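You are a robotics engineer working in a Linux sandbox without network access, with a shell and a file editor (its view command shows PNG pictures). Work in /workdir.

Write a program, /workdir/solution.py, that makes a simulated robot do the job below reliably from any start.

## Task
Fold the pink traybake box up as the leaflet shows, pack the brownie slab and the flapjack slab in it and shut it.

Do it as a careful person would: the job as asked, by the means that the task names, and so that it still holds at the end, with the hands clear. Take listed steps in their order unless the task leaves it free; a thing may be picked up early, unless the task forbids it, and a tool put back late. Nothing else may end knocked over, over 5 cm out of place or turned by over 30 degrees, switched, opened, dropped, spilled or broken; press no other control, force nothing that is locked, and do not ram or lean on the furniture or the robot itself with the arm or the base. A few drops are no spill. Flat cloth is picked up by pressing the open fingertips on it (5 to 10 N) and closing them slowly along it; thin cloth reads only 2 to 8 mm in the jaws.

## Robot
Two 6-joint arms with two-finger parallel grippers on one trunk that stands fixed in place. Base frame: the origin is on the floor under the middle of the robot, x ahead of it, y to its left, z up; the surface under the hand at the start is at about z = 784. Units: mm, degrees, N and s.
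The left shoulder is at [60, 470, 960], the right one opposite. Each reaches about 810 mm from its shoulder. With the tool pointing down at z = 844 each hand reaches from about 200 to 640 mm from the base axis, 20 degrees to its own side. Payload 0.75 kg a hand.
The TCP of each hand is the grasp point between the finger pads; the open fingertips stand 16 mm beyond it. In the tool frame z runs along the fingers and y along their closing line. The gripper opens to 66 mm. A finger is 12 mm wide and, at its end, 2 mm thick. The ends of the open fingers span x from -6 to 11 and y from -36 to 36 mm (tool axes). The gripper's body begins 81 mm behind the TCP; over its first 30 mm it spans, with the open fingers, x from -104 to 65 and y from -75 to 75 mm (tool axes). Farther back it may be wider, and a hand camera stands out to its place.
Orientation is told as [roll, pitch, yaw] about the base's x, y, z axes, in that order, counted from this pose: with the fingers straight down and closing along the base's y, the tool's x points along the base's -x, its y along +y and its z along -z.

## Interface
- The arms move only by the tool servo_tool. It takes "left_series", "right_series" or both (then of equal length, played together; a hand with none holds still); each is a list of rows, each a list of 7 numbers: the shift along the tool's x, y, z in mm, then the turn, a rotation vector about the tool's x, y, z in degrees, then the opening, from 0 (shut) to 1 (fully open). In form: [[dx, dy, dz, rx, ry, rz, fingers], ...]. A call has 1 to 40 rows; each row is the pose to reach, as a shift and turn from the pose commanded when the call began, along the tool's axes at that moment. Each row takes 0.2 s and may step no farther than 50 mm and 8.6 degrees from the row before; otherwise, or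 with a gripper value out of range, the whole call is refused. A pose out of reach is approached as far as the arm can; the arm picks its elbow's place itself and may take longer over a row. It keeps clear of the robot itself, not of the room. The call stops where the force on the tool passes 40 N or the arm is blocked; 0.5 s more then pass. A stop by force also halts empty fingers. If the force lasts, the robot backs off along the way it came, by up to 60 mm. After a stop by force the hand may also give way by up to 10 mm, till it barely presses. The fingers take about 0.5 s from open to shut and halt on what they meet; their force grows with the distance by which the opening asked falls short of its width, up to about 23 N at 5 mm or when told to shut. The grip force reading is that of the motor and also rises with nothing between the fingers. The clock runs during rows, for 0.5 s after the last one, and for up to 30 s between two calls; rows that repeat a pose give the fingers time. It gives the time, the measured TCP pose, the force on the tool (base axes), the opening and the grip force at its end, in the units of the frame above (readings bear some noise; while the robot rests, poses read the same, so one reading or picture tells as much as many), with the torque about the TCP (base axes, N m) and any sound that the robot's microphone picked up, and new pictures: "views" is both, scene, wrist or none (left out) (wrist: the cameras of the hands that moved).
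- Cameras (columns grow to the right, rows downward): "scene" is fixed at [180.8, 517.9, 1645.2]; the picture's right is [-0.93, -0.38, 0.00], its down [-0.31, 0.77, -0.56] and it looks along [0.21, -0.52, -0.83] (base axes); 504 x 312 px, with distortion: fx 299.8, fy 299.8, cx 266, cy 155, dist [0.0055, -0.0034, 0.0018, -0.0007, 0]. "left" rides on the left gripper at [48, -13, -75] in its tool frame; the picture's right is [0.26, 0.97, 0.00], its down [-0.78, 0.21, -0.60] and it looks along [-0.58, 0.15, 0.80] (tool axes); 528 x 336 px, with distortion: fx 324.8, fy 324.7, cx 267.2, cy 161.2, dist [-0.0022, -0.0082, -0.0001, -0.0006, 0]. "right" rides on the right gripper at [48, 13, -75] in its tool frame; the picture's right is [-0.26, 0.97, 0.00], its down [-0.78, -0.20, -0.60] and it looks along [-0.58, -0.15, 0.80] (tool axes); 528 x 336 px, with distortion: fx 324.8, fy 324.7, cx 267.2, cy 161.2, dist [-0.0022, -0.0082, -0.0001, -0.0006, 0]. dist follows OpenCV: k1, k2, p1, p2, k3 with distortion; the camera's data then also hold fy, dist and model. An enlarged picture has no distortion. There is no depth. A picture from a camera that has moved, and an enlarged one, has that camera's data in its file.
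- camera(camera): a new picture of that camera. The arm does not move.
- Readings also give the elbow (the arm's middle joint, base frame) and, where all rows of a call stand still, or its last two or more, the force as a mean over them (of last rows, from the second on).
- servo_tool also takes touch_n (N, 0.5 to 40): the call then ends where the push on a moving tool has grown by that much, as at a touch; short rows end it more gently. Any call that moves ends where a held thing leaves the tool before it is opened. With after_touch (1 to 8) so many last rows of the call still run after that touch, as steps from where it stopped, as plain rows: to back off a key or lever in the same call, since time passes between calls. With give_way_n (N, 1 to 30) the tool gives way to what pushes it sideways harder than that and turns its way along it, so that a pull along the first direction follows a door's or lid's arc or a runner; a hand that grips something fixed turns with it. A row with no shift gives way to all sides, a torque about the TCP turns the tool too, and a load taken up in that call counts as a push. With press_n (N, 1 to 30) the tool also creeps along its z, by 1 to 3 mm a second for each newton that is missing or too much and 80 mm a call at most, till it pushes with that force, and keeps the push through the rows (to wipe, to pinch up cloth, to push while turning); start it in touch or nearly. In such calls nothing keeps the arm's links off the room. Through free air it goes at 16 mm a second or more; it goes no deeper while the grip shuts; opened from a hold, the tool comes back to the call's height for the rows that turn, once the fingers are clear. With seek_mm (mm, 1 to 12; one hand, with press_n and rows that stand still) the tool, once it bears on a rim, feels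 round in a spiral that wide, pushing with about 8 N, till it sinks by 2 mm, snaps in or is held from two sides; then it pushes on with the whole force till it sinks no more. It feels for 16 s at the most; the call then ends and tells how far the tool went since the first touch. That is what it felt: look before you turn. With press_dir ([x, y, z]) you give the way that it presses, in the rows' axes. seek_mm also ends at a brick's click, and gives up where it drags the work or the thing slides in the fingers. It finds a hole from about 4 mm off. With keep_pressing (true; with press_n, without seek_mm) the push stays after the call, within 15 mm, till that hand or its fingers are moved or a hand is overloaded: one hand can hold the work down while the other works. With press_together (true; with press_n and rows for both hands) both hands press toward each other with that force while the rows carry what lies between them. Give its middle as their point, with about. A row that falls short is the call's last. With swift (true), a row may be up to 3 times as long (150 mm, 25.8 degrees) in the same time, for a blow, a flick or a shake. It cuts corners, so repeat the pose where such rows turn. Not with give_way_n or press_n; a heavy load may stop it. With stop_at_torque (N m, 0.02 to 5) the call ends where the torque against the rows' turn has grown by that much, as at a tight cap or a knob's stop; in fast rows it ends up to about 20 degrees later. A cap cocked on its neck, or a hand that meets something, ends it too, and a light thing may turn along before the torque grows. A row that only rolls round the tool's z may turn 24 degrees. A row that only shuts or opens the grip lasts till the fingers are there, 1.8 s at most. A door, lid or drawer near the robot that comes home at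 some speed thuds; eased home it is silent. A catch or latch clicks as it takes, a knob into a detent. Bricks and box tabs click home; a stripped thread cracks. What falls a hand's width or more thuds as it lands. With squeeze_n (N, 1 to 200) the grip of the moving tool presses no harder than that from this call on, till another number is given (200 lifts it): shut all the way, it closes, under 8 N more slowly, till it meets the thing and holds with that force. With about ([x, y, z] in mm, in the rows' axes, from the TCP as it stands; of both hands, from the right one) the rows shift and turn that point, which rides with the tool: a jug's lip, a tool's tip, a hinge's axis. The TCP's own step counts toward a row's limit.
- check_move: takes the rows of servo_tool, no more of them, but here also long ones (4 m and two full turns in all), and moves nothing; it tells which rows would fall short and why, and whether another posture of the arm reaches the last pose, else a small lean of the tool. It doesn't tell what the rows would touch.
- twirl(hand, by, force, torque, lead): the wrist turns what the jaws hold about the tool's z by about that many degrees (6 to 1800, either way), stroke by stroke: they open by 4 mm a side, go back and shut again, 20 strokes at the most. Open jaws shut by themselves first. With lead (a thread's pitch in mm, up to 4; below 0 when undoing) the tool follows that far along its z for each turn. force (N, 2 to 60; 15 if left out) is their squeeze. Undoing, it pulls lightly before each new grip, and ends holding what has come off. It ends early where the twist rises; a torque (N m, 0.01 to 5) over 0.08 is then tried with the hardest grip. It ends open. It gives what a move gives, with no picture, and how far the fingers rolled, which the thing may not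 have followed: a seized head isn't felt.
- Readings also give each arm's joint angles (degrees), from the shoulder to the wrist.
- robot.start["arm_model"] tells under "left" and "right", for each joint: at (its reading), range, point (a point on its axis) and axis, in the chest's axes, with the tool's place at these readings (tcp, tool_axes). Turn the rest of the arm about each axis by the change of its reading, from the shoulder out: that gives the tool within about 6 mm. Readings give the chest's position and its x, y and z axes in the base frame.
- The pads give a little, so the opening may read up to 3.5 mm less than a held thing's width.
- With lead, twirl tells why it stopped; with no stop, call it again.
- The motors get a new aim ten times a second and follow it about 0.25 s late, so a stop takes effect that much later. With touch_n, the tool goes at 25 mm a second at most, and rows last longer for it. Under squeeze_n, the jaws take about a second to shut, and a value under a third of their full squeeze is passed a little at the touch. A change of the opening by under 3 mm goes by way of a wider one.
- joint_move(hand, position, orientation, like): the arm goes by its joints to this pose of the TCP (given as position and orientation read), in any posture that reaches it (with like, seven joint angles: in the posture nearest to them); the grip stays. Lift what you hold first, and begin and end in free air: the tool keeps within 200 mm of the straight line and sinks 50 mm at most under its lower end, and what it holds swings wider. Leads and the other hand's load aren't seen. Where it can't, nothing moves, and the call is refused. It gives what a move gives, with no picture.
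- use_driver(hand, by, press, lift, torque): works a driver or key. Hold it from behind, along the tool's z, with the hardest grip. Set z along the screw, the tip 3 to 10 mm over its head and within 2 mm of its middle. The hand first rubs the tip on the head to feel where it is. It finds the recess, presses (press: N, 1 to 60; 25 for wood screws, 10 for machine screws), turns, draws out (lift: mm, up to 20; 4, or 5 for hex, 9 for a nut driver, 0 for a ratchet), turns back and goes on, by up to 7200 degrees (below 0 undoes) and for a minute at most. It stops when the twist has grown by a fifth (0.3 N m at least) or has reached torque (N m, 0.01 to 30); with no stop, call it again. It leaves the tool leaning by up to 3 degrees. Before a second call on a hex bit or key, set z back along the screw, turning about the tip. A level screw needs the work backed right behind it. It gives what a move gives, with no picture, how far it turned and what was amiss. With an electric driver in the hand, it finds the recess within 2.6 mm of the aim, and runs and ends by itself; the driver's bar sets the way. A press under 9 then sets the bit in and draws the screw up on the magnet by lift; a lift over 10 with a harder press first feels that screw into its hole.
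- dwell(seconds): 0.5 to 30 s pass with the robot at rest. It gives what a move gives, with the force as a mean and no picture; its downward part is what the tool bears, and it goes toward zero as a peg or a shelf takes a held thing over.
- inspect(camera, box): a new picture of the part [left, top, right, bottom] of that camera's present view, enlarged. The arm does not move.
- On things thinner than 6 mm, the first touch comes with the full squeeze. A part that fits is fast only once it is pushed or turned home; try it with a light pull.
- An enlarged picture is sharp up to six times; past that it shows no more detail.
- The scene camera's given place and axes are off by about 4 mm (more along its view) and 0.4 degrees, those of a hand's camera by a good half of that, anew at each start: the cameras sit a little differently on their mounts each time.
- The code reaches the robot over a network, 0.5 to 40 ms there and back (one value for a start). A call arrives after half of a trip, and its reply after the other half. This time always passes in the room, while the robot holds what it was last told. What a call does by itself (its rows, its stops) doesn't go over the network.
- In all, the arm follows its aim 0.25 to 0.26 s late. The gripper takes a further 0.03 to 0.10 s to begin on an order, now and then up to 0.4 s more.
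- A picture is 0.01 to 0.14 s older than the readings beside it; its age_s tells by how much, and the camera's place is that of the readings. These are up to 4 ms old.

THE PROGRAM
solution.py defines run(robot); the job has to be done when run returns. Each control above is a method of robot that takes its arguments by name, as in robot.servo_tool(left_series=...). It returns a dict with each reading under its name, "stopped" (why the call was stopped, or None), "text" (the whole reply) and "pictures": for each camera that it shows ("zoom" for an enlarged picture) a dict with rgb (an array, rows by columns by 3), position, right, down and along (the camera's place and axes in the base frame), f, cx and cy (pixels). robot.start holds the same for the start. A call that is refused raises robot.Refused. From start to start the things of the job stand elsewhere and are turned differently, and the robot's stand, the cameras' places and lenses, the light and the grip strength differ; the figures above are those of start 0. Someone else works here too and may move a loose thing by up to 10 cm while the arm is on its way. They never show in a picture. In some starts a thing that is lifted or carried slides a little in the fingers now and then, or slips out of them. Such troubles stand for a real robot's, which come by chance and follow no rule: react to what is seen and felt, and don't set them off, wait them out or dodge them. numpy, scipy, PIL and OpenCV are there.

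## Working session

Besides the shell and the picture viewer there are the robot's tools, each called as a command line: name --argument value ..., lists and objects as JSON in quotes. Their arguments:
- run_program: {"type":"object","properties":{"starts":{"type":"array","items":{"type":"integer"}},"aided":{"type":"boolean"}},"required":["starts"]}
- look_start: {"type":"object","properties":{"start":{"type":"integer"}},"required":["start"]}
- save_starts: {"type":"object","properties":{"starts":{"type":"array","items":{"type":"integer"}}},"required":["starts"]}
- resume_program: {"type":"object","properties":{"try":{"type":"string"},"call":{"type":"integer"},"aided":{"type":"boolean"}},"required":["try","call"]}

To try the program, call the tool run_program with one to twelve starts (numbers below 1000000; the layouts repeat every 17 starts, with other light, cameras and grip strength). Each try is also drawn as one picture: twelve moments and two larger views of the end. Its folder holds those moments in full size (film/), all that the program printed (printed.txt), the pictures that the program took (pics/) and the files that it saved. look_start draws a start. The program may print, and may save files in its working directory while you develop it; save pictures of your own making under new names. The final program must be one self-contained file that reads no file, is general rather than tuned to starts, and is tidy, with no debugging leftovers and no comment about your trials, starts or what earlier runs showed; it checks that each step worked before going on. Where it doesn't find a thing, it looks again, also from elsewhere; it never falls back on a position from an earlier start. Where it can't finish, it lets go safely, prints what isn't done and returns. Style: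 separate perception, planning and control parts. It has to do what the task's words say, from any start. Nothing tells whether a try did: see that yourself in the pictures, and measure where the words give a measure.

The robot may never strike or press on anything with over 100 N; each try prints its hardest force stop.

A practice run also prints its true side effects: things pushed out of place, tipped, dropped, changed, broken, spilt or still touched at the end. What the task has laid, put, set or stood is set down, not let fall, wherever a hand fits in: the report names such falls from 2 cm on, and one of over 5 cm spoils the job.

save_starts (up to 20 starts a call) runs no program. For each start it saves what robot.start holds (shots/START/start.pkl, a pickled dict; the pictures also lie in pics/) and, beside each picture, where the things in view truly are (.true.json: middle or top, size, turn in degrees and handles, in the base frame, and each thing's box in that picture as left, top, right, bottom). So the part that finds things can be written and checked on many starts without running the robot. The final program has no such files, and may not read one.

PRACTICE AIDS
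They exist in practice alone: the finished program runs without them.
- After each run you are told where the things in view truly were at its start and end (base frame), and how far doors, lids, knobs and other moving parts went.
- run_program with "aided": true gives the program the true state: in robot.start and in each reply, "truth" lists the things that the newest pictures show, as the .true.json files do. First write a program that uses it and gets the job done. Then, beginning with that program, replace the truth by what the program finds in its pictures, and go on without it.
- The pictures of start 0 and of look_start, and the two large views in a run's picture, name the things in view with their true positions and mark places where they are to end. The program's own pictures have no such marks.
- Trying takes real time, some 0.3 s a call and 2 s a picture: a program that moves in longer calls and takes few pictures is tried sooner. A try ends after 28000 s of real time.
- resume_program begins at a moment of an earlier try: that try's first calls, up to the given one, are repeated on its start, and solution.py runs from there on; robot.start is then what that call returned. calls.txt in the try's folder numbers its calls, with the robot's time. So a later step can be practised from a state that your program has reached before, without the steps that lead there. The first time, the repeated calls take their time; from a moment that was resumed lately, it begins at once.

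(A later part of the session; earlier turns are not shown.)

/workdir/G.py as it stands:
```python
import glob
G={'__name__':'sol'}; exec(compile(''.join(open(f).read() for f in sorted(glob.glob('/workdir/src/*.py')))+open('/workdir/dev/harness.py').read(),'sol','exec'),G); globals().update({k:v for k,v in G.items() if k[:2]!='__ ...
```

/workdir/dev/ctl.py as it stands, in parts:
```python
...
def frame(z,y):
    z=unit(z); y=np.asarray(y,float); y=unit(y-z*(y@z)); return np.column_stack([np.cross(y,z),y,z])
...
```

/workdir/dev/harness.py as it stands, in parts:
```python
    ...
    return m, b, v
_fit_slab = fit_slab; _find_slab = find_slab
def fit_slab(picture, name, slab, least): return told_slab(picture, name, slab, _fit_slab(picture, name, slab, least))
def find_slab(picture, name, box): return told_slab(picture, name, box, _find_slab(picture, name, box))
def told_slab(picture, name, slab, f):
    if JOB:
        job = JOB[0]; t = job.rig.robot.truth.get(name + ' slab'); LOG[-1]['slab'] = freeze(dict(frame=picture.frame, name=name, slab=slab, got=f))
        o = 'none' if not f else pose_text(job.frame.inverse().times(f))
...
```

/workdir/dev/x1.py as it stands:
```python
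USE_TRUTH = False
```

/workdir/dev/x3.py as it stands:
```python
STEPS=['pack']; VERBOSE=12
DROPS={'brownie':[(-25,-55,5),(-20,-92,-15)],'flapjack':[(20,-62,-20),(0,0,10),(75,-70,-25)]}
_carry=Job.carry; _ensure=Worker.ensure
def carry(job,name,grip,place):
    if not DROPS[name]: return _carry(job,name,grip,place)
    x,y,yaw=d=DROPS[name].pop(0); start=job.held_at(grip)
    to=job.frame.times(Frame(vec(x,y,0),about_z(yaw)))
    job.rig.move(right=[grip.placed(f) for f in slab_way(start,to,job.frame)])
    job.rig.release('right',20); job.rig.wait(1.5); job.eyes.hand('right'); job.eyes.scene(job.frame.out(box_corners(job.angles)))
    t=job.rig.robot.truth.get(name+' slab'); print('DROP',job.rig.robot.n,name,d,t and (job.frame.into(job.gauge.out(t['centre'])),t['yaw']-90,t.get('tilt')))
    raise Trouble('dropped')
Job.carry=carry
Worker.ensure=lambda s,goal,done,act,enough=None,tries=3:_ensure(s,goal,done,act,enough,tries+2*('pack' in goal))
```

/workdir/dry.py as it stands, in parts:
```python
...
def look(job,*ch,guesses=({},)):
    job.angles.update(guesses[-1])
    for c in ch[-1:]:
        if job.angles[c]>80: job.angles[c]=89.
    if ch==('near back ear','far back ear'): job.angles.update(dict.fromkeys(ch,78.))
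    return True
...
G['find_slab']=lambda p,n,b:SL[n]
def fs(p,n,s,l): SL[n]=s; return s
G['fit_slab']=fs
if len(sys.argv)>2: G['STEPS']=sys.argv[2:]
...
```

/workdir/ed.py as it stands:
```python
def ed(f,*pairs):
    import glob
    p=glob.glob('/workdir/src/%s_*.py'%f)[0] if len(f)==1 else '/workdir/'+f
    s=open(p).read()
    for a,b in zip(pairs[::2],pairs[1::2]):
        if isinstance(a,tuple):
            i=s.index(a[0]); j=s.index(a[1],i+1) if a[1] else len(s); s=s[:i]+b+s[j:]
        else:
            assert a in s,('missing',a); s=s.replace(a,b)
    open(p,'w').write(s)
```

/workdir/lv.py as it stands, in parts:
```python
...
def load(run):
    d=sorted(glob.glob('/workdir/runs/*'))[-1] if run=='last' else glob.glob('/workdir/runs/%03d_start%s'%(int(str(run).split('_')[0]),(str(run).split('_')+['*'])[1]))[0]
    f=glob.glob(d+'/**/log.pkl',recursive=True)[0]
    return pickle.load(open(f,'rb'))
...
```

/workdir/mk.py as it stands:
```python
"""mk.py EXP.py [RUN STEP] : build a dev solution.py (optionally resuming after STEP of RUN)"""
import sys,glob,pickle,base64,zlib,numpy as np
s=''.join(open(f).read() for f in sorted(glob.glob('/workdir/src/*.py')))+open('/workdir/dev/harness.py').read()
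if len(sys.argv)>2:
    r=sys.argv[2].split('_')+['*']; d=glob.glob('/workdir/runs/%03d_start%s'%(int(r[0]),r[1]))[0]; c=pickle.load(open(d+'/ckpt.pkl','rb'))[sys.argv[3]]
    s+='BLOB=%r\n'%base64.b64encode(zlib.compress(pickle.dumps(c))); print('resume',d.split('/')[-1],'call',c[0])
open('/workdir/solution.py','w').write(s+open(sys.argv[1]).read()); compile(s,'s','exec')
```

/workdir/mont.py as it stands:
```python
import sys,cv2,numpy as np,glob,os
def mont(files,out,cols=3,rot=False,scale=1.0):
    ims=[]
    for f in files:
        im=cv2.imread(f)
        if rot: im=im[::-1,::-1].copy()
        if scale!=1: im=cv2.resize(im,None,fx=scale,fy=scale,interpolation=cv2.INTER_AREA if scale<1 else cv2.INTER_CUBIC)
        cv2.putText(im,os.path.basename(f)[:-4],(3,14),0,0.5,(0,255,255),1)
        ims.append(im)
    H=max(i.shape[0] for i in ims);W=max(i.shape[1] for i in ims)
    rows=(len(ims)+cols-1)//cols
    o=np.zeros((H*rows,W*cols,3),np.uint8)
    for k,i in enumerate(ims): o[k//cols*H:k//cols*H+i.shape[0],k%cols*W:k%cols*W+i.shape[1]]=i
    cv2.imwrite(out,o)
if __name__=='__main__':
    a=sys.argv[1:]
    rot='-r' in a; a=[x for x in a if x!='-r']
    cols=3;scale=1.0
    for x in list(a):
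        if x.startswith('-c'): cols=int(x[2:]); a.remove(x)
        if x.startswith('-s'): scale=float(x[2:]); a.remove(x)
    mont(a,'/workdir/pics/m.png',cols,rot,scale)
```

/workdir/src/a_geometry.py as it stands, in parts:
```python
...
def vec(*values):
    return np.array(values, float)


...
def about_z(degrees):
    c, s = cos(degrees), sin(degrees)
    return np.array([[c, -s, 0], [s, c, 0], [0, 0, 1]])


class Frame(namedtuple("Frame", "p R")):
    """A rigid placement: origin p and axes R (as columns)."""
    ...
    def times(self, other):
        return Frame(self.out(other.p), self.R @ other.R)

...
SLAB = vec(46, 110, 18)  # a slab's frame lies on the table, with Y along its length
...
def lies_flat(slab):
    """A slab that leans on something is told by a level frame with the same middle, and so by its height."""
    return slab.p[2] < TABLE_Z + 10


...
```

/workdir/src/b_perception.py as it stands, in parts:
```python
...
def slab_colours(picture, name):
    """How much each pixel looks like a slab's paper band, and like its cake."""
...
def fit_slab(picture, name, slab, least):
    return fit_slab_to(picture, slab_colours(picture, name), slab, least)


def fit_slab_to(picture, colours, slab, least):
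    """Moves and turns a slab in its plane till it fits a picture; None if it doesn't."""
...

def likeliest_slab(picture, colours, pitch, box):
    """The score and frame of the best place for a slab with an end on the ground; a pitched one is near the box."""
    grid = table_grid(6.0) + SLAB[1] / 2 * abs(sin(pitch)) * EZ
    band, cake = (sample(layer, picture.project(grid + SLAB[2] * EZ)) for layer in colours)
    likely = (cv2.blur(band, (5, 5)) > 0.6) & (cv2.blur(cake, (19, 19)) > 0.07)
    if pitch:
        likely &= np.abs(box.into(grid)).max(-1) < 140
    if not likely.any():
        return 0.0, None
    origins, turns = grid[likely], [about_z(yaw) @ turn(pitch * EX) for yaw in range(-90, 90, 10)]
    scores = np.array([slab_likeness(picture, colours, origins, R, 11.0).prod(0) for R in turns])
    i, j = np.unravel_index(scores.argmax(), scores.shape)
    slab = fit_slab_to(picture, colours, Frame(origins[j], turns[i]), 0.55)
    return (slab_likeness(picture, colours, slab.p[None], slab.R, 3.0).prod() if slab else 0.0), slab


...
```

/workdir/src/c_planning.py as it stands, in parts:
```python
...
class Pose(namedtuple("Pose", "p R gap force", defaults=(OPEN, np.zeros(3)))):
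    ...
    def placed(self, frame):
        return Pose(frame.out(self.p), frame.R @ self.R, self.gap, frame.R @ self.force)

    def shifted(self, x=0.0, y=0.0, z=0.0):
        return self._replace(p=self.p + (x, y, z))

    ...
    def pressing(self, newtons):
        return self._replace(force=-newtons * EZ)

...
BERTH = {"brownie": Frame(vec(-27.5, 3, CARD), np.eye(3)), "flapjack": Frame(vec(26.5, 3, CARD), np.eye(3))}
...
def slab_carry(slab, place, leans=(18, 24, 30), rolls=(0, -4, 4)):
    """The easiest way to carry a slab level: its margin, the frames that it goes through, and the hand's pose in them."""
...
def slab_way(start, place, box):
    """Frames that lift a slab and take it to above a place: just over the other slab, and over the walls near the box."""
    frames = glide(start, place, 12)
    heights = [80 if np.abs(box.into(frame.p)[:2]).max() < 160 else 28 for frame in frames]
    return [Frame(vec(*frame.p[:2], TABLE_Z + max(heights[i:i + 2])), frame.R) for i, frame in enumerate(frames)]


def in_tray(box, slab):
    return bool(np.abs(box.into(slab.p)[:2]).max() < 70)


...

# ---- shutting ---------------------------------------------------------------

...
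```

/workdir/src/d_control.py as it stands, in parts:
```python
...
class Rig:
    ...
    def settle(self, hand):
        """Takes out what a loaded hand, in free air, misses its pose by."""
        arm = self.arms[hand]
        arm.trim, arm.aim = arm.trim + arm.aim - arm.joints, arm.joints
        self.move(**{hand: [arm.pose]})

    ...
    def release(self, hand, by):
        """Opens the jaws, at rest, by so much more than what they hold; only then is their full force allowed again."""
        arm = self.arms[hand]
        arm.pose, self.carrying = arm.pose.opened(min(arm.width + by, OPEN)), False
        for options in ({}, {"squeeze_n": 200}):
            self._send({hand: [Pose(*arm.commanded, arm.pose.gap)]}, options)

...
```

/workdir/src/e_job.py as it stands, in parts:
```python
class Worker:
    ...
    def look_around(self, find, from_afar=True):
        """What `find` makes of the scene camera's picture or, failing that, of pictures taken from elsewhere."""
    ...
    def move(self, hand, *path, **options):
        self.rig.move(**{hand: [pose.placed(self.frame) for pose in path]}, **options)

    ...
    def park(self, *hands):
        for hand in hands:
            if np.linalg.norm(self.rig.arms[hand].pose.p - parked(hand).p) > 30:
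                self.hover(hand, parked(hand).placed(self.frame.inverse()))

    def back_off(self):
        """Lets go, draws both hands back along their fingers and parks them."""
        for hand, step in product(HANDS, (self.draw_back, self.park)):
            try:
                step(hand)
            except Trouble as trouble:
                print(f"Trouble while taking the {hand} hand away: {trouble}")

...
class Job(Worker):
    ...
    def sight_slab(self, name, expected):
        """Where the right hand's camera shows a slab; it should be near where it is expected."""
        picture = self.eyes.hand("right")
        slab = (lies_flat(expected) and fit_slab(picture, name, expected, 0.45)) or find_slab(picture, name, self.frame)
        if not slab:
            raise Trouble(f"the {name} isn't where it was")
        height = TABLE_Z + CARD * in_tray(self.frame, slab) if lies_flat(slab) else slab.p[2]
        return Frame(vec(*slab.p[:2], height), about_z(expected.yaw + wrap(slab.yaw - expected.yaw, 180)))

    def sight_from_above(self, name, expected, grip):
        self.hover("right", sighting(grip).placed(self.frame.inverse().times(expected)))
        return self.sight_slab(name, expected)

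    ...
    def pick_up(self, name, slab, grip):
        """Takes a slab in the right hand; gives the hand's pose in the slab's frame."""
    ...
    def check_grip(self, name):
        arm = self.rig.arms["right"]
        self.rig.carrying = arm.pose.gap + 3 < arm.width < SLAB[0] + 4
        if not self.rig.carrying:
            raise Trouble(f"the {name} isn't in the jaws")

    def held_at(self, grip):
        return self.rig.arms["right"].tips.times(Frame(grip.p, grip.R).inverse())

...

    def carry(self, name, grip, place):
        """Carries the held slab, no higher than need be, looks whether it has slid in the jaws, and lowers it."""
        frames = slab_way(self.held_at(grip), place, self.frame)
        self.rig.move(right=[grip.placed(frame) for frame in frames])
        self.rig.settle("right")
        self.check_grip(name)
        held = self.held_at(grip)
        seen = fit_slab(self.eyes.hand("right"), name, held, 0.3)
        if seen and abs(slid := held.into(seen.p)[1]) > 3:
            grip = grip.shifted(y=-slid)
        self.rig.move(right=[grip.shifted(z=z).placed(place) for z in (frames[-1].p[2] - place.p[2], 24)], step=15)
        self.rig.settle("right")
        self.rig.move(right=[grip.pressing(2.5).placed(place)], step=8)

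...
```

```bash
cd /workdir && python3 mk.py dev/x1.py && python3 dry.py 2 | tail -2 && python3 mk.py dev/x3.py 69_138 lock_front
```

```text
== back_off 0 t1049
== end 0 t1058
resume 069_start138 call 350
```

resume_program --try "069_start138" --call 350 --aided true

```text
start 138: the program ran to its end; ended at 1312 s after 454 calls; force stops 0; side effects: brownie slab was dropped, not set down; brownie slab was let fall 6 cm into its place; flapjack slab was let fall 4 cm into its place; picture: runs/071_start138/film.png
truly, at the start (base frame, mm): pink traybake box middle [366.0, 107.0, 785.0], turned 7.0 degrees; brownie slab middle [354.0, -156.0, 793.0], turned 9.0 degrees; pink traybake box inside top [366.0, 109.0, 787.0], turned 7.0 degrees; flapjack slab middle [516.0, -170.0, 793.0], turned -22.0 degrees; pink traybake box inner wall middle [388.0, -63.0, 785.0], turned to -0.0 degrees (shut 90.0, open 0.0); pink traybake box wall top middle [384.0, -31.0, 785.0], turned to -0.0 degrees (shut 90.0, open 0.0); pink traybake box left front ear middle [269.0, -9.0, 785.0], turned to -0.0 degrees (shut 90.0, open 0.0); pink traybake box front wall middle [380.0, 2.0, 785.0], turned to -0.0 degrees (shut 90.0, open 0.0); pink traybake box back wall middle [353.0, 213.0, 785.0], turned to -0.0 degrees (shut 90.0, open 0.0); pink traybake box left back ear middle [243.0, 195.0, 785.0], turned to 0.0 degrees (shut 90.0, open 0.0); pink traybake box left side middle [256.0, 93.0, 785.0], turned to -0.0 degrees (shut 90.0, open 0.0); pink traybake box lid middle [340.0, 313.0, 785.0], turned to 0.0 degrees (shut 90.0, open 0.0); pink traybake box left lid wing middle [241.0, 304.0, 785.0], turned to 0.0 degrees (shut 90.0, open 0.0); pink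 traybake box right back ear middle [463.0, 223.0, 785.0], turned to 0.0 degrees (shut 90.0, open 0.0); pink traybake box right front ear middle [489.0, 20.0, 785.0], turned to -0.0 degrees (shut 90.0, open 0.0); pink traybake box right side middle [476.0, 121.0, 785.0], turned to -0.0 degrees (shut 90.0, open 0.0)
truly, at the end (base frame, mm): pink traybake box middle [396.0, 72.0, 785.0], turned 1.0 degrees; brownie slab middle [368.0, 73.0, 796.0], turned -88.0 degrees; pink traybake box inside top [396.0, 74.0, 787.0], turned 1.0 degrees; flapjack slab middle [437.0, 68.0, 810.0], turned 105.0 degrees; pink traybake box left side middle [315.0, 70.0, 815.0], turned to 89.6 degrees (shut 90.0, open 0.0); pink traybake box left back ear middle [342.0, 146.0, 815.0], turned to 85.9 degrees (shut 90.0, open 0.0); pink traybake box wall top middle [398.0, -1.0, 844.0], turned to 93.5 degrees (shut 90.0, open 0.0); pink traybake box inner wall middle [398.0, 3.0, 815.0], turned to 85.8 degrees (shut 90.0, open 0.0); pink traybake box right back ear middle [447.0, 149.0, 815.0], turned to 85.3 degrees (shut 90.0, open 0.0); pink traybake box front wall middle [398.0, -4.0, 815.0], turned to 89.5 degrees (shut 90.0, open 0.0); pink traybake box back wall middle [394.0, 179.0, 785.0], turned to 0.0 degrees (shut 90.0, open 0.0); pink traybake box right side middle [478.0, 74.0, 815.0], turned to 89.6 degrees (shut 90.0, open 0.0); pink traybake box right front ear middle [450.0, 0.0, 815.0], turned to 89.6 degrees (shut 90.0, open 0.0); pink traybake box left lid wing middle [292.0, 281.0, 785.0], turned to 0.2 degrees (shut 90.0, open 0.0); pink traybake box lid middle [392.0, 280.0, 785.0], turned to -0.0 degrees (shut 90.0, open 0.0); pink traybake box right lid wing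 middle [491.0, 285.0, 785.0], turned to 0.2 degrees (shut 90.0, open 0.0)
truly, parts that move: pink traybake box inner wall turns from 90 (shut) to 0 (open) degrees: -0 at the start, -0 to 85.8 on the way, 85.8 at the end; pink traybake box wall top turns from 90 (shut) to 0 (open) degrees: -0 at the start, -0 to 93.6 on the way, 93.5 at the end; pink traybake box left front ear turns from 90 (shut) to 0 (open) degrees: -0 at the start, -0 to 89.6 on the way, 89.6 at the end; pink traybake box front wall turns from 90 (shut) to 0 (open) degrees: -0 at the start, -0 to 89.5 on the way, 89.5 at the end; pink traybake box back wall turns from 90 (shut) to 0 (open) degrees: -0 at the start, -0 to -0 on the way, 0 at the end; pink traybake box left back ear turns from 90 (shut) to 0 (open) degrees: 0 at the start, 0 to 86 on the way, 85.9 at the end; pink traybake box left side turns from 90 (shut) to 0 (open) degrees: -0 at the start, -0 to 89.6 on the way, 89.6 at the end; pink traybake box lid turns from 90 (shut) to 0 (open) degrees: 0 at the start, 0 to 0.2 on the way, -0 at the end
```

```bash
cd /workdir; grep -v -E "FBE=|FFE=" runs/071_start138/out.txt | cut -c1-130 | sed 's/Trouble while trying to pack the/T/' | awk '!(/none/ && p){print} {p=/none/}' | head -64; python3 lv.py 71_138 790 805 -c3 -s0.6
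```

```text
== pack 350 t694
  355 pack_sla b none
DROP 378 brownie (-25, -55, 5) (array([-32.2, -37.2,  45. ]), -178.0, 40)
Trouble while carrying the brownie: dropped
T brownie: the brownie isn't in the jaws
  396 pack_sla b none
  398 pack_sla b (-33 -34 -0.7) ERR[-0.4  2.2 -9.  -0.6] tilt 40
  400 sight_sl b (-32 -36 2.1) ERR[ 0.4  0.4 -7.2  2.1] tilt 40
DROP 413 brownie (-20, -92, -15) (array([ -21.4, -101.3,   48. ]), -191.0, 48)
Trouble while carrying the brownie: dropped
T brownie: the brownie isn't in the jaws
  429 pack_sla b none
  436 pack_sla b (-23 -100 -7.7) ERR[-1.2  1.5 -1.8  5.4] tilt 48
  438 sight_sl b (-23 -99 -7.3) ERR[-1.   1.9 -1.4  5.8] tilt 48
  448 carry b none
  456 sight_sl b (-24 -174 -7.6)
  STOP 470 set_down/carry/carry ['stopped in row 16 (right hand): the held thing left the tool; the commanded pose is now the meas
Trouble while carrying the brownie: stopped in row 16 (right hand): the held thing left the tool; the commanded pose is now the me
T brownie: the brownie isn't in the jaws
  488 pack_sla b none
  495 pack_sla b (-22 3 0.9) ERR[ 0.6  1.9 -3.  -0.1] tilt 0
  497 sight_sl b (-24 2 2.2) ERR[-1.3  0.5 -3.   1.2] tilt 0
  507 carry b (-26 3 -1.6)
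  515 sight_sl b (-30 2 0.0)
  519 pack_sla f none
DROP 552 flapjack (20, -62, -20) (array([ 26.5, -50.4,  52. ]), -8.0, 49)
Trouble while carrying the flapjack: dropped
T flapjack: the flapjack isn't in the jaws
  570 pack_sla f none
  572 pack_sla f (25 -49 -5.2) ERR[-0.6  0.6 -0.9  4.4] tilt 49
  574 sight_sl f (24 -50 -15.6) ERR[-1.9 -0.   2.1 -6. ] tilt 49
  576 sight_sl f (24 -50 -15.5) ERR[-2.  -0.   2.2 -5.9] tilt 49
DROP 589 flapjack (0, 0, 10) (array([39.9, -6.3, 26. ]), 15.0, 90)
Trouble while carrying the flapjack: dropped
T flapjack: the flapjack isn't in the jaws
  604 pack_sla f none
T flapjack: the flapjack isn't to be seen
  645 pack_sla f none
T flapjack: the flapjack isn't to be seen
  671 pack_sla f none
T flapjack: the flapjack isn't to be seen
  712 pack_sla f none
T flapjack: the flapjack isn't to be seen
  738 pack_sla f none
T flapjack: the flapjack isn't to be seen
  779 pack_sla f none
T flapjack: the flapjack isn't to be seen
EXC Failure("couldn't pack the flapjack") [('pack', 1834), ('<lambda>', 2192), ('ensure', 1434)]
  804 peek (398 75 1.5) 
5
```

```bash
cd /workdir; cat > t/cr.py <<'E'
import sys; sys.path.insert(0,"/workdir")
import lv,numpy as np
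np.set_printoptions(precision=1,suppress=True)
for e in lv.load(sys.argv[1]):
    if int(sys.argv[2])<=e['n']<=int(sys.argv[3]):
        r=e['r']; t=[(t['name'][0],t['centre'],t.get('tilt')) for t in r.get('truth') or [] if 'slab' in t['name'] and r.get('pictures')]
        if 'clock' in r: print(e['n'],e['at'].split('/')[-1],e['call'][:5],r['clock'],len(e['kw'].get('right_series',[])),np.array(r['right_position']),r['right_grip_width'],r['right_finger_force'],r.get('heard') or '',t or '')
        else: print(e['n'],t)
E
python3 t/cr.py 71_138 461 473; python3 t/cr.py 49_47 408 420; ls runs/049_start47 runs/068_start138
```

```text
461 hover servo 853.6 6 [ 378.2 -121.2  883.7] 66.0 0.0  
462 [('b', [380.0, -102.0, 793.0], 0), ('f', [516.0, -170.0, 793.0], 0)]
463 pick_up servo 855.5 6 [ 376.8 -110.4  828.2] 66.0 0.1  
464 [('b', [380.0, -102.0, 793.0], 0), ('f', [516.0, -170.0, 793.0], 0)]
465 pick_up servo 857.1 5 [ 376.9 -110.   800. ] 66.0 0.1  
466 pick_up servo 860.3 5 [ 377.4 -108.1  801.1] 41.4 2.1  
467 pick_up dwell 861.4 0 [ 377.5 -108.1  801.2] 41.4 2.1  
468 [('b', [379.0, -101.0, 793.0], 0), ('f', [516.0, -170.0, 793.0], 0)]
469 [('b', [379.0, -101.0, 793.0], 0), ('f', [516.0, -170.0, 793.0], 0)]
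470 carry servo 865.7 16 [372.6  64.2 877.8] 33.0 0.1  
471 set_down dwell 867.7 0 [372.7  64.2 877.9] 33.0 0.1  
472 back_off servo 868.4 0 [372.7  64.2 877.9] 33.0 0.1  
473 back_off servo 869.1 0 [372.7  64.2 877.9] 33.0 0.1  
408 settle servo 765.1 3 [429.7  71.  889. ] 44.9 3.3  
409 [('b', [377.0, 74.0, 796.0], 0), ('f', [431.0, 71.0, 866.0], 0)]
410 carry servo 767.3 8 [429.4  90.6 837.7] 35.0 0.2  
411 set_down dwell 769.3 0 [428.7  90.5 837.8] 33.7 0.0  
412 back_off servo 770.0 0 [428.7  90.5 837.8] 33.7 0.0  
413 back_off servo 770.8 0 [428.7  90.5 837.9] 33.7 0.1  
414 back_off servo 772.3 0 [428.6  90.5 837.9] 33.7 0.0  
415 hover joint 773.0 0 [428.6  90.5 837.9] 33.7 0.0  
416 hover servo 774.9 0 [428.6  90.5 838. ] 33.7 0.0  
417 back_off servo 775.9 1 [428.3  91.3 838.4] 45.6 0.0  
418 back_off servo 776.6 1 [428.3  91.3 838.4] 45.6 0.0  
419 back_off servo 778.1 5 [425.9  64.7 884.4] 45.6 0.0  
420 rise servo 779.6 5 [425.5  65.5 893.6] 45.6 0.0  
runs/049_start47:
calls.txt
ckpt.pkl
film
film.png
log.pkl
out.txt
pics
printed.txt
solution.py

runs/068_start138:
calls.txt
film
film.png
pics
printed.txt
solution.py
```

```bash
cd /workdir && cat > t/gf.py <<'E'
import sys; sys.path.insert(0,"/workdir")
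import lv,glob,numpy as np
for d in sorted(sum([glob.glob('runs/%03d_*'%int(a)) for a in sys.argv[1:]],[])):
    r=d[5:8].lstrip('0')+'_'+d.split('start')[1]
    try: L=lv.load(r)
    except Exception: continue
    o=''
    for i,e in enumerate(L):
        if e['at'].endswith('pick_up') and e['call']=='dwell' and L[i+1]['call']!='dwell':
            z0=e['r']['right_position'][2]; o+=' | w%.1f f%.1f'%(e['r']['right_grip_width'],e['r']['right_finger_force'])
            for k in range(i+1,min(i+12,len(L))):
                if 'slab' in L[k] and L[k]['at'].endswith('carry'):
                    t=[t for t in L[k]['r'].get('truth') or [] if t['name']==L[k]['slab']['name']+' slab']; p=L[k-1]['r']
                    o+=' ->w%.1f f%.1f'%(p['right_grip_width'],p['right_finger_force'])+(' dz%.0f'%(t[0]['centre'][2]-793-p['right_position'][2]+z0) if t else ''); break
    if o: print(r,o,' full%.0f'%max(e['r'].get('right_finger_force',0) for e in L))
E
python3 t/gf.py 65 67 69 71; awk '$1>345 && $1<400 {printf "%s:%s:%s ", $1,$2,substr($4,1,3)}' runs/068_start138/calls.txt; ls runs/068_start138/pics | grep -E '^3[5-9].*png' | tr '\n' ' '
```

```text
65_100  | w41.2 f2.5 ->w41.2 f2.4 dz4 | w44.6 f4.0 ->w44.6 f4.0 dz8  full22
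65_101  | w41.4 f2.7 ->w41.4 f2.1 dz-0 | w45.6 f4.1 ->w45.1 f2.7 dz-1 | w44.6 f4.2 ->w44.6 f4.0 dz1  full22
65_102  | w40.6 f2.9 ->w40.6 f3.1 dz-8 | w44.5 f3.8 ->w44.5 f4.1 dz-3  full26
65_103  | w38.9 f3.8 ->w38.9 f3.7 dz2 | w44.6 f4.8 ->w44.2 f4.4 dz1  full34
65_104  | w41.4 f1.8 ->w41.1 f2.0 dz3 | w44.7 f4.1 ->w44.7 f3.1 dz4  full22
65_105  | w40.8 f1.8 ->w40.8 f2.2 dz-2 | w38.8 f4.2 ->w38.8 f4.4 dz2 | w44.9 f3.3 ->w44.9 f3.4 dz-1  full33
65_106  | w40.8 f2.3 ->w40.8 f1.9 dz1 | w44.5 f4.3 ->w44.5 f4.4 dz0  full34
65_108  | w40.4 f2.7 ->w40.4 f2.9 dz4 | w44.8 f3.6 ->w44.8 f3.9 dz4  full30
65_109  | w41.0 f2.7 ->w41.0 f1.7 dz1 | w44.5 f4.2 ->w44.5 f4.6 dz4  full34
65_110  | w41.4 f2.0 ->w41.4 f2.3 dz3 | w44.8 f3.7 ->w44.8 f4.0 dz1  full22
65_111  | w39.8 f3.0 ->w39.8 f2.8 dz1 | w44.9 f2.9 ->w44.9 f2.7 dz-2  full33
67_112  | w40.0 f3.1 ->w40.0 f2.9 dz-5 | w44.5 f4.3 ->w44.5 f3.8 dz-12  full33
67_113  | w40.0 f2.6 ->w40.0 f3.1 dz-5 | w44.3 f4.7 ->w44.3 f4.0 dz-4  full33
67_114  | w40.7 f2.0 ->w40.7 f2.3 dz-4 | w44.7 f3.3 ->w44.7 f3.3 dz1  full33
67_115  | w40.1 f3.0 ->w40.1 f3.0 dz-1 | w44.6 f4.9 ->w44.6 f4.1 dz-0  full30
67_116  | w40.0 f3.2 ->w40.0 f3.0 dz-6 | w44.8 f2.3 ->w44.8 f2.3 dz3  full34
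67_121  | w39.9 f2.9 ->w39.9 f3.7 dz4 | w44.8 f3.0 ->w44.8 f2.3 dz3  full34
67_122  | w40.4 f2.5 ->w40.4 f2.3 dz-2 | w44.6 f3.8 ->w44.6 f3.7 dz-0  full23
67_123  | w39.8 f3.4 ->w39.8 f2.9 dz1 | w45.0 f2.7 ->w45.0 f2.9 dz1  full34
67_125  | w39.9 f3.3 ->w39.9 f3.3 dz5 | w44.1 f5.4 ->w44.1 f5.5 dz3  full34
67_126  | w40.3 f2.8 ->w40.3 f2.2 dz1 | w44.8 f3.6 ->w44.8 f3.6 dz4  full25
67_127  | w41.1 f2.2 ->w41.1 f2.0 dz4 | w44.4 f3.9 ->w44.4 f4.1 dz1  full30
69_131  | w40.9 f2.5 ->w40.6 f2.3 dz-4 | w45.2 f4.2 ->w45.2 f3.9 dz1  full34
69_137  | w40.0 f3.2 ->w40.0 f3.1 dz2 | w45.7 f2.9 ->w45.0 f3.2 dz6  full30
69_138  | w40.5 f2.3 ->w40.5 f2.4 dz3 | w45.6 f3.4 ->w45.3 f3.0 dz3  full24
71_138  | w40.8 f2.9 | w41.1 f2.1 | w42.3 f1.5 ->w41.1 f1.8 dz35 | w41.4 f2.1 | w40.5 f2.6 ->w40.5 f3.0 dz3 | w45.0 f2.7 | w45.0 f3.6  full4
346:701.2:ser 347:701.9:joi 348:704.0:ser 349:704.1:ins 350:704.1:cam 351:707.5:ser 352:709.6:ser 353:712.3:ser 354:714.8:dwe 355:717.2:ser 356:719.3:ser 357:721.0:ser 358:721.0:ins 359:721.1:cam 360:725.0:ser 361:725.7:joi 362:728.1:ser 363:729.2:ser 364:729.2:ins 365:731.6:ser 366:731.6:cam 367:734.0:ser 368:734.0:cam 369:735.8:ser 370:735.8:cam 371:737.4:ser 372:740.3:ser 373:741.4:dwe 374:741.4:ins 375:741.5:cam 376:744.3:ser 377:746.3:dwe 378:747.0:ser 379:747.7:ser 380:749.2:ser 381:750.0:joi 382:752.5:ser 383:753.4:ser 384:754.1:ser 385:755.6:ser 386:756.4:joi 387:759.9:ser 388:763.3:ser 389:763.3:ins 390:763.3:cam 391:767.2:ser 392:770.1:ser 393:770.2:cam 394:772.5:ser 395:772.5:cam 396:774.3:ser 397:774.3:cam 398:775.9:ser 399:779.3:ser 353_zoom.png 354_left.png 358_zoom.png 359_left.png 368_zoom.png 369_right.png 374_zoom.png 376_zoom.png 379_zoom.png 380_left.png 397_zoom.png 398_right.png 
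```

```bash
cd /workdir && ls runs/068_start138/pics | grep png | awk -F_ '$1>396 && $1<460' | tr '\n' ' '; n=$(awk '$1<=389 && ($4=="inspect"||$4=="camera")' runs/068_start138/calls.txt | wc -l); f=$(ls runs/068_start138/pics/*.png | grep -v 000_ | sed -n "$((n-2))p;${n}p;$((n+1))p"); echo; echo $f; python3 mont.py $f -c3 -s0.65
```

```text
397_zoom.png 398_right.png 406_zoom.png 407_right.png 413_zoom.png 415_right.png 417_right.png 419_right.png 423_zoom.png 424_left.png 438_zoom.png 439_left.png 443_right.png 445_right.png 447_right.png 451_zoom.png 452_left.png 456_right.png 
runs/068_start138/pics/423_zoom.png runs/068_start138/pics/438_zoom.png runs/068_start138/pics/439_left.png
```

View /workdir/pics/m.png

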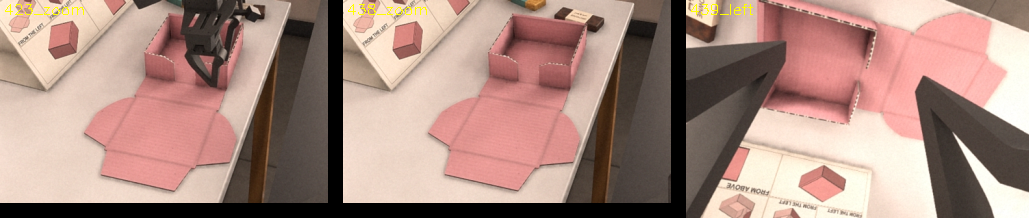

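```bash
cd /workdir && cat > dev/x4.py <<'E'
def trips(job):
    name='brownie'; job.park('left'); slab=job.look_around(lambda p:find_slab(p,name,job.frame)); home=job.frame.times(Frame(vec(-24,-180,0),about_z(-8)))
    for k in range(12):
        try:
            back=in_tray(job.frame,slab); goal=home if back else job.frame.times(BERTH[name]); c=slab_carry(slab,goal)
            slab=job.sight_from_above(name,c.frames[0],c.grip); grip=job.pick_up(name,slab,c.grip); r=job.rig.reply
            print('TRIP',k,job.rig.robot.n,'back' if back else 'in',grip.p,r['right_grip_width'],r['right_finger_force'])
            job.carry(name,grip,goal); job.rig.release('right',SLAB[0]+5-job.rig.arms['right'].width); slab=goal
        except Trouble as t:
            print('T',t); job.rig.carrying=False; job.back_off(); slab=job.look_around(lambda p:find_slab(p,name,job.frame))
STEPS=[trips]
E
python3 mk.py dev/x4.py 69_138 lock_front
```

```text
resume 069_start138 call 350
```

resume_program --try "069_start138" --call 350 --aided true

```text
start 138: the program ran to its end; ended at 964 s after 198 calls; force stops 0; side effects: none; picture: runs/072_start138/film.png
truly, at the start (base frame, mm): pink traybake box middle [366.0, 107.0, 785.0], turned 7.0 degrees; brownie slab middle [354.0, -156.0, 793.0], turned 9.0 degrees; pink traybake box inside top [366.0, 109.0, 787.0], turned 7.0 degrees; flapjack slab middle [516.0, -170.0, 793.0], turned -22.0 degrees; pink traybake box inner wall middle [388.0, -63.0, 785.0], turned to -0.0 degrees (shut 90.0, open 0.0); pink traybake box wall top middle [384.0, -31.0, 785.0], turned to -0.0 degrees (shut 90.0, open 0.0); pink traybake box left front ear middle [269.0, -9.0, 785.0], turned to -0.0 degrees (shut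 90.0, open 0.0); pink traybake box front wall middle [380.0, 2.0, 785.0], turned to -0.0 degrees (shut 90.0, open 0.0); pink traybake box back wall middle [353.0, 213.0, 785.0], turned to -0.0 degrees (shut 90.0, open 0.0); pink traybake box left back ear middle [243.0, 195.0, 785.0], turned to 0.0 degrees (shut 90.0, open 0.0); pink traybake box left side middle [256.0, 93.0, 785.0], turned to -0.0 degrees (shut 90.0, open 0.0); pink traybake box lid middle [340.0, 313.0, 785.0], turned to 0.0 degrees (shut 90.0, open 0.0); pink traybake box left lid wing middle [241.0, 304.0, 785.0], turned to 0.0 degrees (shut 90.0, open 0.0); pink traybake box right back ear middle [463.0, 223.0, 785.0], turned to 0.0 degrees (shut 90.0, open 0.0); pink traybake box right front ear middle [489.0, 20.0, 785.0], turned to -0.0 degrees (shut 90.0, open 0.0); pink traybake box right side middle [476.0, 121.0, 785.0], turned to -0.0 degrees (shut 90.0, open 0.0)
truly, at the end (base frame, mm): pink traybake box middle [397.0, 73.0, 785.0], turned 1.0 degrees; brownie slab middle [379.0, -111.0, 793.0], turned -95.0 degrees; pink traybake box inside top [397.0, 74.0, 787.0], turned 1.0 degrees; flapjack slab middle [516.0, -170.0, 793.0], turned -22.0 degrees; pink traybake box inner wall middle [399.0, 3.0, 814.0], turned to 85.8 degrees (shut 90.0, open 0.0); pink traybake box wall top middle [399.0, -1.0, 844.0], turned to 93.5 degrees (shut 90.0, open 0.0); pink traybake box left side middle [315.0, 71.0, 815.0], turned to 89.6 degrees (shut 90.0, open 0.0); pink traybake box right side middle [479.0, 74.0, 815.0], turned to 89.6 degrees (shut 90.0, open 0.0); pink traybake box lid flap middle [390.0, 376.0, 785.0], turned to 0.1 degrees (shut 90.0, open 0.0); pink traybake box left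 back ear middle [343.0, 147.0, 815.0], turned to 86.0 degrees (shut 90.0, open 0.0); pink traybake box right back ear middle [448.0, 149.0, 815.0], turned to 85.3 degrees (shut 90.0, open 0.0); pink traybake box left lid wing middle [293.0, 281.0, 785.0], turned to 0.2 degrees (shut 90.0, open 0.0); pink traybake box lid middle [392.0, 280.0, 785.0], turned to -0.0 degrees (shut 90.0, open 0.0); pink traybake box back wall middle [395.0, 179.0, 785.0], turned to 0.0 degrees (shut 90.0, open 0.0); pink traybake box right lid wing middle [492.0, 286.0, 785.0], turned to 0.2 degrees (shut 90.0, open 0.0); box leaflet middle [724.0, 33.0, 916.0], turned -92.0 degrees
truly, parts that move: pink traybake box inner wall turns from 90 (shut) to 0 (open) degrees: -0 at the start, -0 to 85.8 on the way, 85.8 at the end; pink traybake box wall top turns from 90 (shut) to 0 (open) degrees: -0 at the start, -0 to 93.6 on the way, 93.5 at the end; pink traybake box left front ear turns from 90 (shut) to 0 (open) degrees: -0 at the start, -0 to 89.6 on the way, 89.6 at the end; pink traybake box front wall turns from 90 (shut) to 0 (open) degrees: -0 at the start, -0 to 89.5 on the way, 89.5 at the end; pink traybake box back wall turns from 90 (shut) to 0 (open) degrees: -0 at the start, -0 to -0 on the way, 0 at the end; pink traybake box left back ear turns from 90 (shut) to 0 (open) degrees: 0 at the start, 0 to 86 on the way, 86 at the end; pink traybake box left side turns from 90 (shut) to 0 (open) degrees: -0 at the start, -0 to 89.6 on the way, 89.6 at the end; pink traybake box lid turns from 90 (shut) to 0 (open) degrees: 0 at the start, 0 to 0.2 on the way, -0 at the end
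```

```bash
cd /workdir && grep -E "TRIP|^T|STOP|EXC" runs/072_start138/out.txt | cut -c1-120; python3 t/gf.py 72 | tr '|' '\n' | tr '\n' ';'; python3 t/cr.py 72_138 392 402;  python3 t/cr.py 71_138 444 456
```

```text
TRIP 0 362 in [-0.   2.4  7. ] 40.5 3.0
TRIP 1 380 back [0.  1.  4.8] 40.5 2.5
TRIP 2 396 in [ 0.   1.9 10.4] 40.8 2.4
TRIP 3 412 back [-0.   2.2  7.6] 41.1 2.1
TRIP 4 428 in [-0.   2.1  5.5] 40.5 2.3
TRIP 5 444 back [-0.   3.5  6.9] 41.1 2.3
TRIP 6 460 in [0.  2.3 7.8] 40.5 2.1
TRIP 7 476 back [0.  0.9 4.3] 40.2 3.0
TRIP 8 492 in [-0.   1.8  7.6] 40.5 2.5
TRIP 9 508 back [-0.   1.3  7.3] 40.5 3.0
TRIP 10 524 in [0.  0.8 6.3] 41.1 2.5
TRIP 11 540 back [-0.   2.5  6.6] 41.4 1.5
72_138  ; w40.5 f3.0 ->w40.5 f2.8 dz3 ; w40.5 f2.5 ->w40.5 f2.5 dz2 ; w40.8 f2.4 ->w40.8 f2.6 dz0 ; w41.1 f2.1 ->w41.1 f1.7 dz1 ; w40.5 f2.3 ->w40.5 f2.9 dz1 ; w41.1 f2.3 ->w41.1 f2.3 dz1 ; w40.5 f2.1 ->w40.5 f2.1 dz0 ; w40.2 f3.0 ->w40.2 f2.8 dz1 ; w40.5 f2.5 ->w40.5 f2.5 dz1 ; w40.5 f3.0 ->w40.5 f2.3 dz1 ; w41.1 f2.5 ->w41.1 f2.4 dz1 ; w41.4 f1.5 ->w41.4 f2.2 dz1  full3;392 pick_up servo 751.7 6 [ 377.7 -120.4  825.1] 65.4 0.0  
393 [('b', [378.0, -111.0, 793.0], 0), ('f', [516.0, -170.0, 793.0], 0)]
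394 pick_up servo 753.3 5 [ 377.3 -119.6  804.9] 65.4 0.1  
395 pick_up servo 756.2 5 [ 378.4 -118.6  805.2] 40.8 2.6  
396 pick_up dwell 757.3 0 [ 378.4 -118.5  805.2] 40.8 2.4  
397 carry servo 761.1 16 [374.3  64.2 886.5] 40.8 2.2  
398 settle servo 762.3 3 [373.6  65.3 881.8] 40.8 2.6  
399 [('b', [372.0, 76.0, 870.0], 1), ('f', [516.0, -170.0, 793.0], 0)]
400 carry servo 764.4 7 [371.7  65.3 825.7] 40.8 2.3  
401 settle servo 765.5 3 [372.5  64.6 830.1] 40.8 1.9  
402 carry servo 767.0 5 [371.3  62.6 805.2] 40.8 2.2  
444 [('b', [379.0, -30.0, 831.0], 48), ('f', [516.0, -170.0, 793.0], 0)]
445 [('b', [379.0, -30.0, 831.0], 48), ('f', [516.0, -170.0, 793.0], 0)]
446 carry servo 838.6 16 [ 379.9 -106.9  834.8] 41.1 2.7  
447 settle servo 839.7 3 [ 377.4 -107.1  823.8] 41.1 1.8  
448 [('b', [378.0, -100.0, 815.0], 26), ('f', [516.0, -170.0, 793.0], 0)]
449 carry servo 841.1 4 [ 375.9 -107.8  818.9] 41.1 2.4  
450 settle servo 842.3 3 [ 380.4 -106.8  826.3] 41.1 2.3  
451 carry servo 843.8 5 [ 378.6 -108.   799.5] 41.1 1.9  
452 set_down servo 844.7 1 [ 378.6 -108.   799.6] 51.0 0.1  
453 set_down servo 845.4 1 [ 378.6 -108.   799.6] 51.0 0.0  
454 rise servo 847.5 7 [ 381.  -106.5  883.5] 51.0 0.1  
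455 hover servo 848.7 3 [ 378.9 -118.2  883.5] 66.0 0.0  
456 [('b', [380.0, -102.0, 793.0], 0), ('f', [516.0, -170.0, 793.0], 0)]
```

```bash
cd /workdir && python3 - <<'E'
from ed import ed
ed('e',('    def carry(self, name, grip, place):','    # ---- shutting ----'),'''    def carry(self, name, grip, place):
        """Carries the held slab, no higher than need be, and lowers it till it rests."""
        way = [grip.placed(frame) for frame in slab_way(self.held_at(grip), place, self.frame)]
        self.rig.move(right=way + way[-1:] + [grip.shifted(z=z).placed(place) for z in (30, 24)])
        self.rig.settle("right")
        self.check_grip(name)
        self.rig.move(right=[grip.pressing(2.5).placed(place)], step=8)

''',
'''        slab = (lies_flat(expected) and fit_slab(picture, name, expected, 0.45)) or find_slab(picture, name, self.frame)
''','''        slab = follow_slab(picture, name, expected) or find_slab(picture, name, self.frame)
''')
ed('b','''def fit_slab(picture, name, slab, least):
    return fit_slab_to(picture, slab_colours(picture, name), slab, least)


''','','fit_slab_to','fit_slab',
'def likeliest_slab(','''def follow_slab(picture, name, slab):
    """A slab that lies flat about where it is expected, or None."""
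    return fit_slab(picture, slab_colours(picture, name), slab, 0.45) if lies_flat(slab) else None


def likeliest_slab(''')
ed('dev/harness.py','_fit_slab = fit_slab;','_follow_slab = follow_slab;','def fit_slab(picture, name, slab, least): return told_slab(picture, name, slab, _fit_slab(picture, name, slab, least))','def follow_slab(picture, name, slab): return told_slab(picture, name, slab, _follow_slab(picture, name, slab))')
ed('dry.py',"def fs(p,n,s,l)","def fs(p,n,s)","G['fit_slab']=fs","G['follow_slab']=fs")
E
awk 'length>120 {print FILENAME":"FNR": "$0}' src/*.py | sed 's/src\/\(.\)[a-z_]*.py/\1/'
```

```text
b:88:                 rows += [(a + s * unit(b - a), out, index, not crease) for s in np.linspace(3, length - 3, int(length / 4))]
b:102:     rows = [(out, out @ a, bool(crease_along(name, a, b))) for a, b, out in edges(outline[ConvexHull(outline).vertices])]
b:114:     """For rays from the eye through points: at what part of that way they meet a panel, and whether it is pink there."""
b:239:             row[:, :len(doubts)] = np.column_stack([rims.across[:, :2], lever[0], np.transpose(lever[1:-1]) * MOVED_BY[rims.panel]])
b:291:     return np.stack(np.meshgrid(np.arange(150, 800, step), np.arange(-450, 700, step), TABLE_Z, indexing="ij"), -1)[:, :, 0]
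b:299:     pink = sum((sample(picture.pink, pixels) - 0.4) * (1 - sample(picture.hidden, pixels, 1.0)) for picture, pixels in views)
b:319:     return cv2.morphologyEx(bright * ramp(np.abs(red), 0.3, 0.18), cv2.MORPH_CLOSE, np.ones((5, 5))), (1 - bright) * brown
b:323:     """For slabs at these origins: how like a slab its band and its two ends look, and how unlike it the ground round it."""
b:325:     x, y = (part.ravel() for part in np.meshgrid(*(np.linspace(0.7 - size, size - 0.7, int(2 * size / step)) for size in half[:2])))
b:336:     return np.array([mean(band, top[np.abs(y) < BAND / 2]), mean(cake, top[y > BAND / 2]), mean(cake, top[y < -BAND / 2]),
b:404:                 [blank._replace(frame=Frame.on_table(*place)) for blank, place in zip(blanks, x[2 * count:].reshape(-1, 3))])
c:181:     """Lifts a flat panel: one fingertip stands just inside the crease, the other grips the free edge, the hand rolls."""
c:199:         return [self.pose(roll).opened(35) for roll in np.r_[[self.START_ROLL] * 3, np.linspace(self.START_ROLL, 0, 10)]]
c:259:     stages = blend({wall: angles[wall], name: start - 14}, {name: max(start + 8, 10), wall: 85}, {name: to, wall: 89}, step=12)
c:276:     """One finger turns the inner wall over and down; the other comes down outside the front wall and keeps it upright."""
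c:338:     """The easiest way to carry a slab level: its margin, the frames that it goes through, and the hand's pose in them."""
c:370:     """Frames that lift a slab and take it to above a place: just over the other slab, and over the walls near the box."""
c:381:     """Whether a slab, given in the box's frame, lies in its half of the tray, clear of where wings and flap come down."""
c:392:     lean = min(np.interp(back + lid, (50, 110, 150), (65, 52, 36)), np.degrees(np.arccos(np.clip((79 - tip[1]) / OPEN, 0, 1))))
d:68:         return chain(self.hand, aim - sag + (self.FRICTION + self.LOADED_FRICTION * np.abs(sag - give)) * self.way + self.trim).tool
d:135:             self.call("servo_tool", **{f"{hand}_series": rows[:count].tolist() for hand, rows in series.items()}, **options)
d:170:             paths[hand] = [within_reach(hand, Pose(start.p + t * (goal.p - start.p), self.arms[hand].model.tips(a + t * (b - a)).R, goal.gap))
e:248:             paths = {hand: [pose.pressing(self.DRAG) for pose in drag_path(hand, self.pose(hand).p[:2], frames)] for hand in spots}
e:291:         self.ensure(f"fold the {name}", lambda: self.angles[name] > good, act, enough=lambda: self.angles[name] > good - 12)
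e:405:         self.move("left", EDGE_PRESS.shifted(z=6), *[EDGE_PRESS._replace(force=t * vec(-3, -5, -20)) for t in (0, 0.3, 0.6, 0.85, 1)])
e:410:         self.move("right", TOP_PRESS.shifted(z=5), *[TOP_PRESS.pressing(newtons) for newtons in (0, 7, 14, 18, 21, 23, 25)])
e:586:         self.move_both([lid_hold(a, brace=3.5) for a in (65, 70, 75)], [flap_tuck(a, 110, 4.5) for a in (65, 70, 75)], step=5)
```

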